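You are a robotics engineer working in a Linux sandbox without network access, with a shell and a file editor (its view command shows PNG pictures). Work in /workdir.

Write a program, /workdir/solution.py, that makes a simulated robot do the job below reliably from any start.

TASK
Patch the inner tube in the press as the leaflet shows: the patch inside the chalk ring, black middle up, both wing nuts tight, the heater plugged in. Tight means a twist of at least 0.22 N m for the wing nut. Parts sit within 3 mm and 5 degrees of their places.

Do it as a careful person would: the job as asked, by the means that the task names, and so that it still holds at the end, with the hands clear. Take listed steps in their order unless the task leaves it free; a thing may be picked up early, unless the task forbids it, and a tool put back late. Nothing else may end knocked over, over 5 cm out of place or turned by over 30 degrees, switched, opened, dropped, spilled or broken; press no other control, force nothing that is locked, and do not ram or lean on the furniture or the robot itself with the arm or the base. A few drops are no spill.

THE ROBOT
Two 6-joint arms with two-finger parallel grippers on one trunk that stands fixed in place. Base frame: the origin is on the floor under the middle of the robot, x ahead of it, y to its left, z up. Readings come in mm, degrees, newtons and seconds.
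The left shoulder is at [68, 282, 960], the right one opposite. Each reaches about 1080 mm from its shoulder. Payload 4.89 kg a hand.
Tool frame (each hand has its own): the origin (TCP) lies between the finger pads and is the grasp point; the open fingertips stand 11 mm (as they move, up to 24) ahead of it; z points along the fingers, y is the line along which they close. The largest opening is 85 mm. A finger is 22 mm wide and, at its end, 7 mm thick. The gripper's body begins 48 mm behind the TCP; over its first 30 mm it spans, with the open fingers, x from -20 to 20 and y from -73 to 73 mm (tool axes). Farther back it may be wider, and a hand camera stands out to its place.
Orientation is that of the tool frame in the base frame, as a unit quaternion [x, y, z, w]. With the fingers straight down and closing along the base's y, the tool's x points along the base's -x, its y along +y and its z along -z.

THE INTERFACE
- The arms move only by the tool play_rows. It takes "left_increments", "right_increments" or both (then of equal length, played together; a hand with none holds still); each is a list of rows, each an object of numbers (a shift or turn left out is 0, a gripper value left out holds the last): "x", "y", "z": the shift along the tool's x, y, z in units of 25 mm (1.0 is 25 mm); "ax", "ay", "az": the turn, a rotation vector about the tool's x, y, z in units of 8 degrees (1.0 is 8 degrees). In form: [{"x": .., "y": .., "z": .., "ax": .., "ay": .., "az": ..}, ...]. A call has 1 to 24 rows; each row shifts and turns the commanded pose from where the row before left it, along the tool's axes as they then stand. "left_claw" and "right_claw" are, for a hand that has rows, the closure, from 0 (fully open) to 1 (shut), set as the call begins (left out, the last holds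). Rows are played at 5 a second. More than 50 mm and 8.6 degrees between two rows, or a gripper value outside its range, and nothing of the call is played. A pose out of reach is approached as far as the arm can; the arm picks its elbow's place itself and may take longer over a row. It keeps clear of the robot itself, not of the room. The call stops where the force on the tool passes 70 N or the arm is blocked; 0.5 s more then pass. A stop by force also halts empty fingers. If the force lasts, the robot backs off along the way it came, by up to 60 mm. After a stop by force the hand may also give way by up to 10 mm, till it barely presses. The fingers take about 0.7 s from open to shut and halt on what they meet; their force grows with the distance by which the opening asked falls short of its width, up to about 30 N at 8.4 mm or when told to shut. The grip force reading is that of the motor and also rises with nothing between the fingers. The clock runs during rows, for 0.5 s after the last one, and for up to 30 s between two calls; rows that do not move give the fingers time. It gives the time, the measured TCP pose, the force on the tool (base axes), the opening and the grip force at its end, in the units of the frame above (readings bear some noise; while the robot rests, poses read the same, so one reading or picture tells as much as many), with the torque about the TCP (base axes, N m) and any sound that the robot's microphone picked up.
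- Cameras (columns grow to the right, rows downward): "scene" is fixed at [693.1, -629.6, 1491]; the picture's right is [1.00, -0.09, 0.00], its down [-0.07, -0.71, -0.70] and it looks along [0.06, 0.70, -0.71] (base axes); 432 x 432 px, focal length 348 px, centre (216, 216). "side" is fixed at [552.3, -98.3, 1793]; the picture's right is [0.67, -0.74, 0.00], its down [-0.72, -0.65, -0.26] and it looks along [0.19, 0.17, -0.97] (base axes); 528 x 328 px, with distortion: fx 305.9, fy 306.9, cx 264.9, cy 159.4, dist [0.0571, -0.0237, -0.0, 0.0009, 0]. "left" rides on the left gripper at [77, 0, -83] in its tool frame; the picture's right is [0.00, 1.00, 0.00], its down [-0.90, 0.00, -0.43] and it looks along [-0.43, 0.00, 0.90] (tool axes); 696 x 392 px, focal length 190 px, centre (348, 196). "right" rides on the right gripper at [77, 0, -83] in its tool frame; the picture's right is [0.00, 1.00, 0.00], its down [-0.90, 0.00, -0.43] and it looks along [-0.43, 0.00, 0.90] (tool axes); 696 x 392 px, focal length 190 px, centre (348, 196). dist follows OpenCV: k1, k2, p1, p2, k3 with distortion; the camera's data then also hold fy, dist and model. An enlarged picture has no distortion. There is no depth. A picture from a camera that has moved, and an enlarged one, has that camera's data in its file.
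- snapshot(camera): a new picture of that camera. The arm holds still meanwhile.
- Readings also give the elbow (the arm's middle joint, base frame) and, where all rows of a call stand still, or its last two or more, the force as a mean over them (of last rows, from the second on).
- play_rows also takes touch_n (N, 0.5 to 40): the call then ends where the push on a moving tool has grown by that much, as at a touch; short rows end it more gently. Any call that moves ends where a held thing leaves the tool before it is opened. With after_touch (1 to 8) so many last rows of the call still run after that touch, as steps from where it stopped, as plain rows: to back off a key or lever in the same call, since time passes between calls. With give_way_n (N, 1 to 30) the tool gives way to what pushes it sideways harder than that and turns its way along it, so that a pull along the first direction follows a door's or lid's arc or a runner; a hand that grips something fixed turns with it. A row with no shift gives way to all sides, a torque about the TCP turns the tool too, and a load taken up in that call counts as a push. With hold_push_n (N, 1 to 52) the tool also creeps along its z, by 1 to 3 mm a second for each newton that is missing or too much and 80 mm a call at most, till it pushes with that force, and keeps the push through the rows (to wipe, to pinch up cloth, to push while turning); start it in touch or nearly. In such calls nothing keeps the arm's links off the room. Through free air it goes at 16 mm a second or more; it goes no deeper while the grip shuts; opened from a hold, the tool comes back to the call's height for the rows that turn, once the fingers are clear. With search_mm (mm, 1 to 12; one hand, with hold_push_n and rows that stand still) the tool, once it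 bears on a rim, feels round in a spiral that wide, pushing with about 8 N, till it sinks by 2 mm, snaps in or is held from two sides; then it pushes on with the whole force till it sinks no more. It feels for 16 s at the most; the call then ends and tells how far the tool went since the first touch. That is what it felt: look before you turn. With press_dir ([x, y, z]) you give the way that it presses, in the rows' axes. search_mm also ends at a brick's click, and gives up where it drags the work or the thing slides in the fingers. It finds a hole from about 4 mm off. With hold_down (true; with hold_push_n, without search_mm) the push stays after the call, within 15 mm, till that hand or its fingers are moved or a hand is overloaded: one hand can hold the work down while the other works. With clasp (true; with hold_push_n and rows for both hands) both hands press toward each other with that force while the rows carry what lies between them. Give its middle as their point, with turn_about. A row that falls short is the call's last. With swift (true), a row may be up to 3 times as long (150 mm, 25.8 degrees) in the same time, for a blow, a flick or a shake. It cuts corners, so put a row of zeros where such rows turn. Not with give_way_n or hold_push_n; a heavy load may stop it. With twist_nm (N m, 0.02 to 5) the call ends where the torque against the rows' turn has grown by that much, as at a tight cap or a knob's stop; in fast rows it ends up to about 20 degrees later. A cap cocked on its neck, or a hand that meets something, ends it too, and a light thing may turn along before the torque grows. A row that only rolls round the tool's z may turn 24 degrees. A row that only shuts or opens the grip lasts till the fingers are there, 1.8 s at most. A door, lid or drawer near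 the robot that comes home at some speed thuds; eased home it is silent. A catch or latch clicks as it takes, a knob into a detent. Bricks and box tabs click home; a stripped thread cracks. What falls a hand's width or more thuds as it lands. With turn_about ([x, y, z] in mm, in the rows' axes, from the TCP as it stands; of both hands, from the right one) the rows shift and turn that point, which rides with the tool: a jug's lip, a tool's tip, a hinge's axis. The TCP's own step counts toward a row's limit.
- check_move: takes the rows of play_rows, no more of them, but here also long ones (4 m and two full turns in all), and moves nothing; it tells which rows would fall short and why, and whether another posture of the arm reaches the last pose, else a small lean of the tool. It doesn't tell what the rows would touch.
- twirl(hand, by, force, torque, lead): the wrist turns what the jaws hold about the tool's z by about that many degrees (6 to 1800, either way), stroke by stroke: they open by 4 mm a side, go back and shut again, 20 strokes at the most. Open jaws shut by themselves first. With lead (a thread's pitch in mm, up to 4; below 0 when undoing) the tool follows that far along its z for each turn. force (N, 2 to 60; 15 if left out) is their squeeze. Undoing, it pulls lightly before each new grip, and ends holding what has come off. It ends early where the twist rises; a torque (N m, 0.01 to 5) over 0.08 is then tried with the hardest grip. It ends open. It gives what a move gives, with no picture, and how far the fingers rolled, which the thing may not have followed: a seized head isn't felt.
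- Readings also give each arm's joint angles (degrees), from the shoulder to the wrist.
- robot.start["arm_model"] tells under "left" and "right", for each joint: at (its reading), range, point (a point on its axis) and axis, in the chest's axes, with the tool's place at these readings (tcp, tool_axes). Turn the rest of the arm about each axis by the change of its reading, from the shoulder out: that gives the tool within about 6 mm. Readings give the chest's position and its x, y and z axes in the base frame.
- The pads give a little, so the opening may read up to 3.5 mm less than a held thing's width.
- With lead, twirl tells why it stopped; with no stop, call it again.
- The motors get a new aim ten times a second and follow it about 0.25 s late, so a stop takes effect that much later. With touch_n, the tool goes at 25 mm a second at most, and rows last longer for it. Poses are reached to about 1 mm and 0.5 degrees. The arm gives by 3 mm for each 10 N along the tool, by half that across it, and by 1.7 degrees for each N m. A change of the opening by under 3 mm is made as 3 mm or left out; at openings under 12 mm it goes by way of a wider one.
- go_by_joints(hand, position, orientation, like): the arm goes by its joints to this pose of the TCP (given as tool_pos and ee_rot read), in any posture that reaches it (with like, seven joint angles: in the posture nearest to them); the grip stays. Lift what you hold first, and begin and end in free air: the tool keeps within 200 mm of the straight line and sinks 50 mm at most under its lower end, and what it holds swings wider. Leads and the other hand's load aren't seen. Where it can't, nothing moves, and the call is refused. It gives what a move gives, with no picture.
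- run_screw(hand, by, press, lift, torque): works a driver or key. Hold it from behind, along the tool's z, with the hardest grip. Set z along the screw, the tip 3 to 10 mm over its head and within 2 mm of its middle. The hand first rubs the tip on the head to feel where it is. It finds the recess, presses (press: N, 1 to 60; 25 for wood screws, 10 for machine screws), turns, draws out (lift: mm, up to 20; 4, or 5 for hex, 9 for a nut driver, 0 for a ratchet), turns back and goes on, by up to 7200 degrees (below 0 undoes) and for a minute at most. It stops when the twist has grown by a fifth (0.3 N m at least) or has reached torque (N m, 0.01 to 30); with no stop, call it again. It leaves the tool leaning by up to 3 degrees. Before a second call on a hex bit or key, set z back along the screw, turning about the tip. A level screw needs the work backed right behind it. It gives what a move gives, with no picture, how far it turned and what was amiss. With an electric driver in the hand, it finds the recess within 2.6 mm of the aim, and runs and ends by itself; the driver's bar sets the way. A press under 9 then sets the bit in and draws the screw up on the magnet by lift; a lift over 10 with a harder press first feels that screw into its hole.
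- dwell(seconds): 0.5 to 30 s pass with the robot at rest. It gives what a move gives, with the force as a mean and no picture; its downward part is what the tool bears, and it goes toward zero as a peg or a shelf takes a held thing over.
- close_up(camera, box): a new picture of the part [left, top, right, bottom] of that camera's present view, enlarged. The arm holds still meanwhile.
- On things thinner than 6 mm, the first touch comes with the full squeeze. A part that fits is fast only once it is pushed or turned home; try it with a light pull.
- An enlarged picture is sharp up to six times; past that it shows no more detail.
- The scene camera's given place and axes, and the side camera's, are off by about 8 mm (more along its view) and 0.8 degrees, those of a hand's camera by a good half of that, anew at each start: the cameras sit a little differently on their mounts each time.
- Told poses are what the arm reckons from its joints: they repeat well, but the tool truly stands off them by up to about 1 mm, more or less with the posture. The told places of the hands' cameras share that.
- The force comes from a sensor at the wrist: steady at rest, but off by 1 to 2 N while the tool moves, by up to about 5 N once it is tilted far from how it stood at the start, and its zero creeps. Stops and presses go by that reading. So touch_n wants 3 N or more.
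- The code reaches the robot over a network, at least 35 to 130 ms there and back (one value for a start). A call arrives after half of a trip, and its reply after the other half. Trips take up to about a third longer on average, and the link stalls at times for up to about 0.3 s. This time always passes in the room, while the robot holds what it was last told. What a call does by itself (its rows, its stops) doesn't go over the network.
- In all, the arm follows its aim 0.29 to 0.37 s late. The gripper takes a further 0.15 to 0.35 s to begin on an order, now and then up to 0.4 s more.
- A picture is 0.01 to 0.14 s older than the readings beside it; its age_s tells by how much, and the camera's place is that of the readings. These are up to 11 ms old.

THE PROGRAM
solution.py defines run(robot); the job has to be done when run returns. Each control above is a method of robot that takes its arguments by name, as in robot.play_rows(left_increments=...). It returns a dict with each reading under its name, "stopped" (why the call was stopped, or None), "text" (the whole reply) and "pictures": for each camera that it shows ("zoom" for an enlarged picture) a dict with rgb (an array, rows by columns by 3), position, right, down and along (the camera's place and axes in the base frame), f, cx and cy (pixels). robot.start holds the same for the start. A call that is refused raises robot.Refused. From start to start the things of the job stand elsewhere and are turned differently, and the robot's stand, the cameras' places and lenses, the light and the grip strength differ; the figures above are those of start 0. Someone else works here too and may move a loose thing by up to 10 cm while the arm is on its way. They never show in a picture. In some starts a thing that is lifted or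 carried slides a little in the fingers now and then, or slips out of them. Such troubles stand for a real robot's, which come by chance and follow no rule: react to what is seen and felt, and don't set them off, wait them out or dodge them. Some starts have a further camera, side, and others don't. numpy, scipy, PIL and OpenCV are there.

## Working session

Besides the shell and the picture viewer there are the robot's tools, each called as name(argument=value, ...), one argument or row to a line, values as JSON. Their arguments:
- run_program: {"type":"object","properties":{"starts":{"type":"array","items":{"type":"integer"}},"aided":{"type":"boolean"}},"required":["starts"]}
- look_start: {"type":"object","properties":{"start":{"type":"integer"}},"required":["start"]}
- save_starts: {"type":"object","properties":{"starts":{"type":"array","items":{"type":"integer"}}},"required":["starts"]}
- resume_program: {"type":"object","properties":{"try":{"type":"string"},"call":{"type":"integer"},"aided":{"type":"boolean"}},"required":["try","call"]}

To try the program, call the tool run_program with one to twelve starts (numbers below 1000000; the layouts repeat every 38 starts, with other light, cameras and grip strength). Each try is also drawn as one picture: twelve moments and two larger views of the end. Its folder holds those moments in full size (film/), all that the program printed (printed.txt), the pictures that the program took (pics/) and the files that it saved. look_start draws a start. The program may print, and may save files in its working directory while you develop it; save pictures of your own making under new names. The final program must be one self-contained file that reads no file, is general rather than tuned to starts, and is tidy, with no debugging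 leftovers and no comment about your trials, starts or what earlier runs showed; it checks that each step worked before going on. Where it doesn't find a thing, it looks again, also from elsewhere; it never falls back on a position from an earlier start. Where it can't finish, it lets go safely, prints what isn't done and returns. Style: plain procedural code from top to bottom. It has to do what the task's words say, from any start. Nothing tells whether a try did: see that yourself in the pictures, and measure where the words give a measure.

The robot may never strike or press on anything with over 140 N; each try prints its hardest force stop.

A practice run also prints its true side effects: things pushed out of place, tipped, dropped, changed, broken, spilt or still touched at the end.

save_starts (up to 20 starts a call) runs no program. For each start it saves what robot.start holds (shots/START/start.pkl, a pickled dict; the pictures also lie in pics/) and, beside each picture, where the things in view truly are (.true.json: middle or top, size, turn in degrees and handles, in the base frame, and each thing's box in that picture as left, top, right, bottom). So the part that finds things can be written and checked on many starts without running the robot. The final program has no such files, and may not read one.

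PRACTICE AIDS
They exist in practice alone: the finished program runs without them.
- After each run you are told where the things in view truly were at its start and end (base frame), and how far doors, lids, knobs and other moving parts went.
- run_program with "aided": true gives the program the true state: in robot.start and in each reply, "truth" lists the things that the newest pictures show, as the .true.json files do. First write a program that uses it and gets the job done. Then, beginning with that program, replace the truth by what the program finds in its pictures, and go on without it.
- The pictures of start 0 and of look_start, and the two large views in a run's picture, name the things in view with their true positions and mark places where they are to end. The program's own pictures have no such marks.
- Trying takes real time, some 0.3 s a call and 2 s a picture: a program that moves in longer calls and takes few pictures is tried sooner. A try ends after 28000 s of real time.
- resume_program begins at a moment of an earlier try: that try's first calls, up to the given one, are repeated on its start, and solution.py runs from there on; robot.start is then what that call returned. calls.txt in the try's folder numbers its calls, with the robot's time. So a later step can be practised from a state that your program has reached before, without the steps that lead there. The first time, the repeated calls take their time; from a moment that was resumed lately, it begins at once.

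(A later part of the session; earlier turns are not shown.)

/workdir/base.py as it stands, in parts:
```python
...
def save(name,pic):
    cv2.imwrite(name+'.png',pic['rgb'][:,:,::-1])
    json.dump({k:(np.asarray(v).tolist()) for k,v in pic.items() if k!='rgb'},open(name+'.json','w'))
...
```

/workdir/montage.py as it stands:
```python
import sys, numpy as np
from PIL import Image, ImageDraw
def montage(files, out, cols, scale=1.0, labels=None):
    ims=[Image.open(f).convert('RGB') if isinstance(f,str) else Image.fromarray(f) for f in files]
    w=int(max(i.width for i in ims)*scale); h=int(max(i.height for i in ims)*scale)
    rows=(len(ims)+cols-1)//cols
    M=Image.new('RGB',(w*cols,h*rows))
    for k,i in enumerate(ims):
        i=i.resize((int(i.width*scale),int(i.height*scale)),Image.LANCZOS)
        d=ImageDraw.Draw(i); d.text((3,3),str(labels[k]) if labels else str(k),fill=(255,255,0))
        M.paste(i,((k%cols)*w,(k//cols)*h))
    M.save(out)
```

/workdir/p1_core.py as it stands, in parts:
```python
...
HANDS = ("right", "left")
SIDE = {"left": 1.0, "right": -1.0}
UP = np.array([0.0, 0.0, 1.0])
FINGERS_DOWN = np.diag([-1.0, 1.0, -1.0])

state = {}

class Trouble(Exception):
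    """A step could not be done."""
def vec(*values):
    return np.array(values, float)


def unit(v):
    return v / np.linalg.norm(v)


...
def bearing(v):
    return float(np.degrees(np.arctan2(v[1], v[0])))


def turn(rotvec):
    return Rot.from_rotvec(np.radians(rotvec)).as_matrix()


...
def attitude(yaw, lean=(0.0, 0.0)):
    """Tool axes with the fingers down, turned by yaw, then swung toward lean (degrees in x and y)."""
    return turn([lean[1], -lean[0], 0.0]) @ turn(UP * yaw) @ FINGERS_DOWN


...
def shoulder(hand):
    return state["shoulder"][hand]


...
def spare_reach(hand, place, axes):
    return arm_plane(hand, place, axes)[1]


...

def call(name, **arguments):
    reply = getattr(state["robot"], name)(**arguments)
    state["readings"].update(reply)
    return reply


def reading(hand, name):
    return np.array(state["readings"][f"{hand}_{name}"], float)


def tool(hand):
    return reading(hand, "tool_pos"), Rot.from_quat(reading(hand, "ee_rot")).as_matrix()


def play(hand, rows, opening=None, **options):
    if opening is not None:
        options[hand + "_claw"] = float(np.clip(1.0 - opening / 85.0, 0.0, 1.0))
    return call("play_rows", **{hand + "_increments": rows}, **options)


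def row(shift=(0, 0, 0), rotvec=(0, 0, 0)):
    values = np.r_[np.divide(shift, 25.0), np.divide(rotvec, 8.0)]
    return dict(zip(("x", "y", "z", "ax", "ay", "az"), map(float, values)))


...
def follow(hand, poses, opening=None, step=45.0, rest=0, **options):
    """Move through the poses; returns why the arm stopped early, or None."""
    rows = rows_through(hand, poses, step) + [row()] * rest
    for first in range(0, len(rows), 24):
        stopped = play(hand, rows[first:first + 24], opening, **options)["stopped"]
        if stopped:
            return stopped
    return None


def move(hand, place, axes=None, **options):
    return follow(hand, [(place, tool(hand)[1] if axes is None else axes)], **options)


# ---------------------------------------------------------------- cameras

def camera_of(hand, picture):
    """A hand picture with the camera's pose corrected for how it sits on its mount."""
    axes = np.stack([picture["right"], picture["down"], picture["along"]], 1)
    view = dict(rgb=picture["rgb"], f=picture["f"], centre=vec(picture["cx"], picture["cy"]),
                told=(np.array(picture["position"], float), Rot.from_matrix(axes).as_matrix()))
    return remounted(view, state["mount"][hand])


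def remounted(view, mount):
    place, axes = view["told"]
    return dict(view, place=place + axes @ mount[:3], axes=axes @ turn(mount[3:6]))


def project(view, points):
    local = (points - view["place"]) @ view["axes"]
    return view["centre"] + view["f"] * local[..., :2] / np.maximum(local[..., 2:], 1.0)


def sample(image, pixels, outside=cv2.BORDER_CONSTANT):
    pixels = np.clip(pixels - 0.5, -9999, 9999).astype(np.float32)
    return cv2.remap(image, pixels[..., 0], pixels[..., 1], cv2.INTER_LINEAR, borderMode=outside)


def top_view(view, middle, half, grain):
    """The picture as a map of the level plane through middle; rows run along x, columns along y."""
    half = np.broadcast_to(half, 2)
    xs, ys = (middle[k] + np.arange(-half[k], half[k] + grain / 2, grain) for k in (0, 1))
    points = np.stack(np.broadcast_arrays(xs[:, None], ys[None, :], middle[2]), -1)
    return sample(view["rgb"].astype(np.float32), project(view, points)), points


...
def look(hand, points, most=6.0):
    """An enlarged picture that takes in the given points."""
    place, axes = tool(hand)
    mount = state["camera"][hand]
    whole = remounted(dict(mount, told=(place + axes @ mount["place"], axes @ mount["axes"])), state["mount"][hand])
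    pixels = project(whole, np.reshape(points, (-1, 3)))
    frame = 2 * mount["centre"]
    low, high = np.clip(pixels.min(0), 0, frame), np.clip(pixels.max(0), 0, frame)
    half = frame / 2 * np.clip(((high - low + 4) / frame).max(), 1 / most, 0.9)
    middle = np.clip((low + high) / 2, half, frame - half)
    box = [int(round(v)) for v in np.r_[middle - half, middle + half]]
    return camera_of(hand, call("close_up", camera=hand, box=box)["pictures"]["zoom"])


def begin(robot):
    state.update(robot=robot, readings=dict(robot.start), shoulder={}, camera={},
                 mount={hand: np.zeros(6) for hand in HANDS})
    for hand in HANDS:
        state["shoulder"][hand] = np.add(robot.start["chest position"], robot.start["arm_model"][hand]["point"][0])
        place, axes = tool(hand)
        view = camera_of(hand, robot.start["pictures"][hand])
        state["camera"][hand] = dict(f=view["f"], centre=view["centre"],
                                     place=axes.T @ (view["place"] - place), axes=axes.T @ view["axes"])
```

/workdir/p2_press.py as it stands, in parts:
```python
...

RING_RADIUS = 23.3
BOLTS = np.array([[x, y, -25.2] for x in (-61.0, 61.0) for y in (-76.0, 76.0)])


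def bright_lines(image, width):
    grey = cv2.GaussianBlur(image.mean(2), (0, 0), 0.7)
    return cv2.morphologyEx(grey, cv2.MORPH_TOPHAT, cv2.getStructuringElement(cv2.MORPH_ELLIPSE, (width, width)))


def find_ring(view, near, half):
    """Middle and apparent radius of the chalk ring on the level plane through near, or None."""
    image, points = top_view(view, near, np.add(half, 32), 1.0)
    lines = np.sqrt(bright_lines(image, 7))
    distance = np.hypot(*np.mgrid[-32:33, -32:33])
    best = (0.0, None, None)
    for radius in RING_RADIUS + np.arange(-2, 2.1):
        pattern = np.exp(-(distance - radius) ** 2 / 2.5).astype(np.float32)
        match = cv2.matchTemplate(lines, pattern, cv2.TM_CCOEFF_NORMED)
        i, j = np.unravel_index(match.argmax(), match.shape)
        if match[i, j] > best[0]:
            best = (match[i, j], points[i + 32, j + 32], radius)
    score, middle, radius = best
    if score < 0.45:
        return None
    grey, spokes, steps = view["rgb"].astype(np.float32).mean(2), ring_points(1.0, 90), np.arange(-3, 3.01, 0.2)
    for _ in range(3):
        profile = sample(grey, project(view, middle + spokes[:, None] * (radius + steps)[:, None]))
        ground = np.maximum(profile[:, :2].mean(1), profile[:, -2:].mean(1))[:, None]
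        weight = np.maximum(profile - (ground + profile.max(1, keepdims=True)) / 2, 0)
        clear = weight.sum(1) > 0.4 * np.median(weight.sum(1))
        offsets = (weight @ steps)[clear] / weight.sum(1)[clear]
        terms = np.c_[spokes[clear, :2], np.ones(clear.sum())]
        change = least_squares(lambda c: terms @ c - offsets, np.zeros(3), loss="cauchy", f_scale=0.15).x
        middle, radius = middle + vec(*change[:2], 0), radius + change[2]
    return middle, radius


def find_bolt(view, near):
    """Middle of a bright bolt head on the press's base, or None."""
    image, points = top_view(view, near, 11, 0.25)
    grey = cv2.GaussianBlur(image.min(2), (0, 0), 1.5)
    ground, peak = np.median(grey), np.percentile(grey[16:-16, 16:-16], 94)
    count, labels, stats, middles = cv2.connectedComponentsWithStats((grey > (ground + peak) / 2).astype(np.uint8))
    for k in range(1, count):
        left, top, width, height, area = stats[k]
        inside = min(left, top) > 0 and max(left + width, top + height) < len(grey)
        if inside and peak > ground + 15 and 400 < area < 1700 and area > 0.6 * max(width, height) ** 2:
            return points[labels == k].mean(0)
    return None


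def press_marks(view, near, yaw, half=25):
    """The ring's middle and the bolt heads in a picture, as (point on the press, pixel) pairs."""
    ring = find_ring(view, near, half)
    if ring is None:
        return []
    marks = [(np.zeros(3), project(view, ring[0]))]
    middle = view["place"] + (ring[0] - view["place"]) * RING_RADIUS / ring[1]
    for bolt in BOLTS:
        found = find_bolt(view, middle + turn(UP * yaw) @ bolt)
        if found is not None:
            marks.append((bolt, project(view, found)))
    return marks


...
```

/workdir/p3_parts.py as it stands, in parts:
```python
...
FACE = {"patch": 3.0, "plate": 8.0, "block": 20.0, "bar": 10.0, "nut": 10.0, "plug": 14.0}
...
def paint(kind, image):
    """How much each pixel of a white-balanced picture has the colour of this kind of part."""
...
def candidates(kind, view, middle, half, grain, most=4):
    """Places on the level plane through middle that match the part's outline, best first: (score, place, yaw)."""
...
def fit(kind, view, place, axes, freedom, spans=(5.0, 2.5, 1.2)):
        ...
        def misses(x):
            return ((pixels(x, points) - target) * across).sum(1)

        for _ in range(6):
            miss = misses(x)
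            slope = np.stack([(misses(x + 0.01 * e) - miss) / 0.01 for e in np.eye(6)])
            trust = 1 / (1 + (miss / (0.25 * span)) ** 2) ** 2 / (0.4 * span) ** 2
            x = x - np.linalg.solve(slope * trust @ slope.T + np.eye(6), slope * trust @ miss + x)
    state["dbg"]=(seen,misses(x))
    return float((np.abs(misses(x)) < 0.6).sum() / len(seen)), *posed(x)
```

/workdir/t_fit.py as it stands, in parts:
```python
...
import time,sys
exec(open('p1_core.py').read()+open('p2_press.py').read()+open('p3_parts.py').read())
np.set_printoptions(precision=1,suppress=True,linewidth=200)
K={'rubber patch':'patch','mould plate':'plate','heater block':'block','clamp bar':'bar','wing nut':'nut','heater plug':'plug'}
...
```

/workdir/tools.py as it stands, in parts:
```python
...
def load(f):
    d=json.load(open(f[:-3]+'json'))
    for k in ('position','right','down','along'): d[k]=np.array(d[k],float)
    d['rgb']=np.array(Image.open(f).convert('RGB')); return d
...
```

```bash
cd /workdir && python3 - <<'EOF'
s=open('p1_core.py').read()
s=s.replace('''def call(name, **arguments):''','''def leaning_out(hand, place, yaw):
    """Tool axes at this yaw with the least outward lean that reaches the place."""
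    outward = unit((place - shoulder(hand))[:2])
    for lean in np.arange(0.0, 30.0, 0.5):
        if spare_reach(hand, place, attitude(yaw, lean * outward)) > 1.5:
            break
    return attitude(yaw, lean * outward)


def drawn_in(hand, place, axes):
    """The pose, drawn toward the shoulder as far as the arm's reach demands."""
    inward = unit((shoulder(hand) - place) * [1, 1, 0])
    for distance in range(0, 400, 2):
        if spare_reach(hand, place + distance * inward, axes) > 1.5:
            break
    return place + distance * inward, axes


def call(name, **arguments):''')
s=s.replace('''def play(hand, rows, opening=None''','''def width(hand):
    return float(reading(hand, "gripper_width"))


def play(hand, rows, opening=None''')
s=s.replace('''        if stopped:
            return stopped
''','''        if stopped:
            note("stopped", stopped[:70], tool(hand)[0], reading(hand, "wrist_force"))
            return stopped
''')
s=s.replace('''

# ---------------------------------------------------------------- cameras
''','''

def settle(hand, place, axes, **options):
    """Go to a pose in free air and take out what error is left."""
    for _ in range(4):
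        stopped = move(hand, place, axes, **options)
        here, now = tool(hand)
        if stopped or np.linalg.norm(here - place) < 0.45 and Rot.from_matrix(now.T @ axes).magnitude() < 0.005:
            break
    return stopped


def shift(hand, by, step=15.0, rest=0, **options):
    """Shift the commanded pose; unlike move, this is true under load as well."""
    count = int(np.clip(np.ceil(np.linalg.norm(by) / step), 1, 24 - rest))
    return play(hand, [row(tool(hand)[1].T @ by / count)] * count + [row()] * rest, **options)["stopped"]


def grip(hand, opening):
    play(hand, [row()], opening)
    return width(hand)


def travel(hand, place, axes, **options):
    """Go to a pose by way of a height that clears the press."""
    here, now = tool(hand)
    height = state["ring"][2] + 125.0
    stops = [drawn_in(hand, vec(p[0], p[1], height), a) for p, a in ((here, now), (place, axes)) if p[2] < height - 1]
    return follow(hand, stops + [(place, axes)], **options)


def park(hand):
    place = shoulder(hand) + vec(420.0, 30.0 * SIDE[hand], 120.0)
    if np.linalg.norm(tool(hand)[0] - place) > 20:
        travel(hand, place, attitude(0.0))


# ---------------------------------------------------------------- cameras
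''')
s=s.replace('''    view = dict(rgb=picture["rgb"], f=picture["f"], centre=vec(picture["cx"], picture["cy"]),
''','''    view = dict(rgb=(picture["rgb"] / state["grey"][hand]).astype(np.float32),
                f=picture["f"], centre=vec(picture["cx"], picture["cy"]),
''')
s=s.replace('sample(view["rgb"].astype(np.float32), project','sample(view["rgb"], project')
s=s.replace('''    return camera_of(hand, call("close_up", camera=hand, box=box)["pictures"]["zoom"])
''','''    view = camera_of(hand, call("close_up", camera=hand, box=box)["pictures"]["zoom"])
    note_view(hand, view)
    return view
''')
s=s[:s.index('def begin(robot):')]+'''def begin(robot):
    state.update(robot=robot, readings=dict(robot.start), shoulder={}, camera={}, press={}, done=[],
                 mount={hand: np.zeros(6) for hand in HANDS}, grey={hand: np.ones(3) for hand in HANDS},
                 ring=np.add(robot.start["chest position"], WORKPLACE))
    for hand in HANDS:
        state["shoulder"][hand] = np.add(robot.start["chest position"], robot.start["arm_model"][hand]["point"][0])
        place, axes = tool(hand)
        view = camera_of(hand, robot.start["pictures"][hand])
        state["camera"][hand] = dict(f=view["f"], centre=view["centre"],
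                                     place=axes.T @ (view["place"] - place), axes=axes.T @ view["axes"])
'''
s=s.replace('''FINGERS_DOWN = np.diag([-1.0, 1.0, -1.0])
''','''FINGERS_DOWN = np.diag([-1.0, 1.0, -1.0])
WORKPLACE = np.array([770.0, -40.0, -180.0])  # middle of the first survey, from the chest
''')
open('p1_core.py','w').write(s)

s=open('p2_press.py').read()
s=s.replace('''RING_RADIUS = 23.3
''','''RING_RADIUS = 23.3
RING_HEIGHT = 40.0
STUD_SPAN = 54.0
STUD_TOP = 58.7
''')
s=s.replace('view["rgb"].astype(np.float32).mean(2)','view["rgb"].mean(2)').replace('peak > ground + 15','peak > ground + 0.13')
s=s.replace('def bright_lines(image, width):','def bright_lines(image):').replace('(width, width)','(7, 7)').replace('bright_lines(image, 7)','bright_lines(image)')
s=s.replace('left, top, width, height, area','left, top, wide, tall, area').replace('left + width, top + height','left + wide, top + tall').replace('max(width, height)','max(wide, tall)')
s=s[:s.index('def press_marks')]+'''def press_marks(view, near):
    """The ring's middle and the bolt heads in a picture, as (point on the press, pixel) pairs."""
    ring = find_ring(view, near, 35)
    if ring is None:
        return []
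    marks = [(np.zeros(3), project(view, ring[0]))]
    middle = view["place"] + (ring[0] - view["place"]) * RING_RADIUS / ring[1]
    for bolt in BOLTS:
        found = find_bolt(view, middle + bolt)
        if found is not None:
            marks.append((bolt, project(view, found)))
    return marks


def calibrate(hand):
    """Look at the press from five wrist poses; solve for the camera's seat and the press's place."""
    near = state["ring"]
    away = (near - shoulder(hand)) * [1, 1, 0]
    ahead, across = unit(away), np.cross(UP, unit(away))
    facing = bearing(ahead) + SIDE[hand] * 9.0
    seen = []

    def misfit(x):
        errors = [project(remounted(view, x[:6]), x[6:9] + points @ turn(UP * x[9]).T) - pixels
                  for view, points, pixels in seen]
        return np.r_[np.concatenate(errors).ravel(), x[:3] / 50, x[3:6] / 5]

    for height in (160.0, 135.0, 190.0):
        spot = near - ahead * max(np.linalg.norm(away) - 840.0, 0.0) + UP * height
        for aside, roll, lean in ((0, 0, 0), (0, 80, 0), (-50, 0, 25), (50, 0, -25), (0, -80, 0)):
            travel(hand, *drawn_in(hand, spot + aside * across, attitude(facing + roll, lean * across[:2])),
                   opening=85.0, rest=3)
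            view = look(hand, near + BOLTS * 1.35)
            marks = press_marks(view, near)
            if marks:
                seen.append((view, np.array([m[0] for m in marks]), np.array([m[1] for m in marks])))
        if len(seen) >= 4 and sum(len(points) for _, points, _ in seen) >= 12:
            solution = least_squares(misfit, np.r_[state["mount"][hand], near, 0.0], loss="cauchy", f_scale=0.5)
            note("calibrate", hand, [len(s[1]) for s in seen], solution.x, np.percentile(np.abs(solution.fun), [50, 80, 100]))
            if np.percentile(np.abs(solution.fun), 80) < 1.0:
                state["mount"][hand], state["ring"] = solution.x[:6], solution.x[6:9]
                state["press"][hand] = solution.x[6:9], solution.x[9]
                return
    raise Trouble("the press could not be measured")


def use(hand):
    """Make room for a hand, and have it measure the press if it has not yet."""
    park(HANDS[1 - HANDS.index(hand)])
    if hand not in state["press"]:
        calibrate(hand)


def on_press(hand, x=0.0, y=0.0, z=0.0):
    """A point given from the ring's middle, as this hand has measured the press."""
    ring, yaw = state["press"].get(hand, (state["ring"], 0.0))
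    return ring + turn(UP * yaw) @ vec(x, y, z)


def table_height(hand):
    return on_press(hand)[2] - RING_HEIGHT


def survey(offset=(0.0, 0.0)):
    """One picture of each half of the table; the table's colour becomes the cameras' grey."""
    state["survey"] = []
    for hand in HANDS:
        middle = state["ring"] + vec(offset[0], offset[1] + 210.0 * SIDE[hand], -RING_HEIGHT)
        travel(hand, *drawn_in(hand, middle + vec(-110.0, 0.0, 420.0), attitude(0.0, (13.0, 0.0))), opening=85.0, rest=2)
        view = look(hand, middle + np.array([[x, y, 0.0] for x in (-260, 230) for y in (-330, 330)]))
        patch = top_view(view, middle, (110, 150), 4.0)[0].reshape(-1, 3)
        grey = np.maximum(np.median(patch, 0), 1e-3)
        state["grey"][hand] = state["grey"][hand] * grey
        state["survey"].append(dict(view, rgb=view["rgb"] / grey))
        if state["press"]:
            park(hand)


def find_press():
    for offset in SURVEY_OFFSETS:
        survey(offset)
        for view in state["survey"]:
            image, points = top_view(view, state["ring"] + vec(*offset, -25.0), (280, 440), 4.0)
            green = cv2.GaussianBlur(paint("press", image), (0, 0), 12)
            base = points[np.unravel_index(green.argmax(), green.shape)]
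            ring = find_ring(view, base + UP * 25.0, 100)
            note("press", green.max(), base, ring)
            if ring is not None:
                state["ring"] = ring[0]
                return use("right")
    raise Trouble("the press was not found")
'''
s=s.replace('''BOLTS = ''','''SURVEY_OFFSETS = ((0.0, 0.0), (-120.0, 90.0), (60.0, -110.0), (-60.0, 0.0))
BOLTS = ''',1)
open('p2_press.py','w').write(s)
s=open('p3_parts.py').read()
s=s.replace('    state["dbg"]=(seen,misses(x))\n','')
open('p3_parts.py','w').write(s)
EOF
cat > t_sv.py <<'EOF'
from t_fit import *
state['ring']=vec(770,-40,780)
for f in sorted(glob.glob('runs/022_*/data.pkl')):
    d=pickle.load(open(f,'rb')); ring=np.round((d['ring']-[690,35,780])/50)*50+[690,35,780]
    V=[]
    for v,sd in zip(d['survey'],(-1,1)):
        v=dict(v,rgb=v['rgb'].astype(np.float32))
        g=np.median(top_view(v,vec(770,-40+210*sd,740),(110,150),4.)[0].reshape(-1,3),0); v['rgb']=v['rgb']/g; V.append(v)
        image, points = top_view(v, state["ring"] + vec(0,0, -25.0), (280, 440), 4.0)
        green = cv2.GaussianBlur(paint("press", image), (0, 0), 12)
        base = points[np.unravel_index(green.argmax(), green.shape)]
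        r = find_ring(v, base + UP * 25.0, 100)
        print(f[14:16],'ring',None if r is None else r[0]-ring,end=' ')
    print()
    for n,k in K.items():
        T=[np.array(t['centre'][:2]) for t in d['truth'].values() if n in t['name']]
        t0=time.time()
        cs=sum([candidates(k,v,ring+vec(-10,-30,-20 if k=='patch' else -40),(240,500),2.5 if k in('block','bar') else 1.5,3) for v in V],[])
        cs.sort(key=lambda c:-c[0])
        print('   ',k,' '.join('%.2f%s'%(c[0],'*%d'%min(np.linalg.norm(c[1][:2]-t) for t in T) if min(np.linalg.norm(c[1][:2]-t) for t in T)<25 else '') for c in cs),'%.1fs'%(time.time()-t0),end='')
    print()
EOF
python3 t_sv.py
```

```text
46 ring [-5.1  0.3  0. ] 46 ring [-2.6  7.6  0. ] 
    patch 0.85*5 0.83*6 0.23 0.22 0.19 0.13 0.2s    plate 0.93 0.93*8 0.92*5 0.84 0.53 0.48 0.2s    block 0.80*5 0.40*5 0.26 0.25 0.23 0.22 1.1s    bar 0.83*7 0.38 0.34 0.26*20 0.21 0.15 1.1s    nut 0.58*5 0.46*5 0.40 0.40 0.39 0.38 0.8s    plug 0.68 0.65*22 0.64 0.60 0.60 0.58*12 0.7s
48 ring [-5.6 -1.8  0. ] 48 ring [ 6.5 -5.5  0. ] 
    patch 0.82*7 0.73*7 0.24 0.14 0.12 0.11 0.2s    plate 0.92 0.91*6 0.71 0.46 0.45 0.45 0.2s    block 0.80*6 0.23 0.23 0.18 0.13 0.12 1.1s    bar 0.84*5 0.83*8 0.38 0.37 0.37 0.34 1.0s    nut 0.61*7 0.58*6 0.54*8 0.53 0.47*6 0.38 0.8s    plug 0.68*2 0.68*17 0.66 0.64 0.63 0.63 0.7s
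50 ring [ 5. -5.  0.] 50 ring [-2.9 16.7  0. ] 
    patch 0.81*8 0.26 0.19*16 0.17 0.16 0.13 0.2s    plate 0.91*6 0.90 0.87*15 0.83 0.48 0.47 0.2s    block 0.75*10 0.70*10 0.25 0.22 0.21 0.20 1.0s    bar 0.56*4 0.32 0.24 0.08 0.07 0.07 1.0s    nut 0.75*5 0.75*4 0.39 0.36 0.35 0.33 0.7s    plug 0.64*13 0.55 0.55 0.53*13 0.53*1 0.52 0.7s
52 ring [4.5 4.5 0. ] 52 ring [-3.1  5.5  0. ] 
    patch 0.83*6 0.81*3 0.24 0.21 0.12 0.12 0.2s    plate 0.93 0.80*10 0.69 0.49 0.48 0.46 0.2s    block 0.74*9 0.23*4 0.23 0.21 0.20 0.13 1.0s    bar 0.69*4 0.37 0.32*5 0.27 0.24 0.18 1.0s    nut 0.60*4 0.60*3 0.58*4 0.50*6 0.42 0.39 0.7s    plug 0.71*13 0.69*5 0.67 0.65 0.63 0.62 0.7s
54 ring [-2.8 -0.   0. ] 54 ring [ 3.1 -4.8  0. ] 
    patch 0.79*2 0.66*2 0.15 0.13 0.13 0.13 0.2s    plate 0.87 0.74 0.55 0.52 0.50 0.49 0.2s    block 0.81*2 0.51*2 0.23 0.23 0.22 0.21 1.0s    bar 0.66*7 0.33 0.27 0.06 0.06 0.06 1.0s    nut 0.72*3 0.71*1 0.61*4 0.43 0.39 0.38 0.7s    plug 0.69*1 0.66*15 0.59 0.54*4 0.51*11 0.50*12 0.7s
58 ring [10.7  8.5  0. ] 58 ring [12.9 -3.6  0. ] 
    patch 0.86*13 0.78*12 0.22 0.16 0.15 0.14 0.2s    plate 0.91*12 0.91 0.90*13 0.57 0.52 0.48 0.2s    block 0.84*9 0.24 0.24*2 0.22 0.19 0.18 1.0s    bar 0.83*7 0.83*13 0.37 0.37 0.36 0.36 1.1s    nut 0.76*6 0.44 0.40 0.39*18 0.38 0.37 0.7s    plug 0.68*20 0.62*10 0.61*21 0.61 0.59 0.57 0.7s
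59 ring [-1.2  3.5  0. ] 59 ring [-0.8  9.1  0. ] 
    patch 0.78*2 0.67*9 0.14 0.12 0.12 0.11 0.2s    plate 0.92 0.89*9 0.66 0.57*2 0.45 0.44 0.2s    block 0.76*11 0.24 0.23 0.17 0.14 0.12 1.1s    bar 0.83*5 0.78*10 0.36 0.35 0.34 0.33 1.0s    nut 0.61*1 0.53*3 0.49*8 0.47 0.47*9 0.34 0.7s    plug 0.72*13 0.68 0.67*19 0.66 0.65 0.58 0.7s
68 ring [0.5 9.2 0. ] 68 ring [-2.6  2.9  0. ] 
    patch 0.85*12 0.84*2 0.19 0.19 0.17 0.16 0.2s    plate 0.92 0.90*12 0.90*2 0.71 0.51 0.43 0.2s    block 0.80*5 0.52*11 0.25 0.25 0.23 0.22 1.0s    bar 0.84*6 0.38 0.36 0.36*6 0.24 0.17 1.0s    nut 0.63*9 0.59*14 0.55*4 0.45*3 0.42 0.38 0.7s    plug 0.70*16 0.67*23 0.67 0.67 0.61 0.60 0.7s
```

```bash
cd /workdir && cat > t_sv2.py <<'EOF'
from t_fit import *
import sys
k=sys.argv[1]; n=[a for a,b in K.items() if b==k][0]
ims=[];lab=[]
for f in sorted(glob.glob('runs/022_*/data.pkl')):
    d=pickle.load(open(f,'rb')); ring=np.round((d['ring']-[690,35,780])/50)*50+[690,35,780]
    V=[]
    for v,sd in zip(d['survey'],(-1,1)):
        v=dict(v,rgb=v['rgb'].astype(np.float32))
        g=np.median(top_view(v,vec(770,-40+210*sd,740),(110,150),4.)[0].reshape(-1,3),0); v['rgb']=v['rgb']/g; V.append(v)
    cs=sum([[c+(v,) for c in candidates(k,v,ring+vec(-10,-30,-20 if k=='patch' else -40),(240,500),2.5 if k in('block','bar') else 1.5,3)] for v in V],[])
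    cs.sort(key=lambda c:-c[0])
    for c in cs:
        im,_=top_view(c[3],c[1]+UP*FACE[k],48,1.0); ims.append((im*110).clip(0,255).astype(np.uint8)); lab.append('%s %.2f'%(f[14:16],c[0]))
montage(ims,sys.argv[2],12,1.0,lab)
EOF
python3 t_sv2.py plate m1.png; python3 t_sv2.py plug m2.png; python3 t_sv2.py nut m3.png; python3 -c "
from montage import *
from PIL import Image
a=[Image.open(f'm{i}.png') for i in (1,2,3)]
M=Image.new('RGB',(a[0].width,sum(i.height+8 for i in a)))
for k,i in enumerate(a): M.paste(i,(0,k*(i.height+8)))
M.save('m1.png')"
```

```text
(no output)
```

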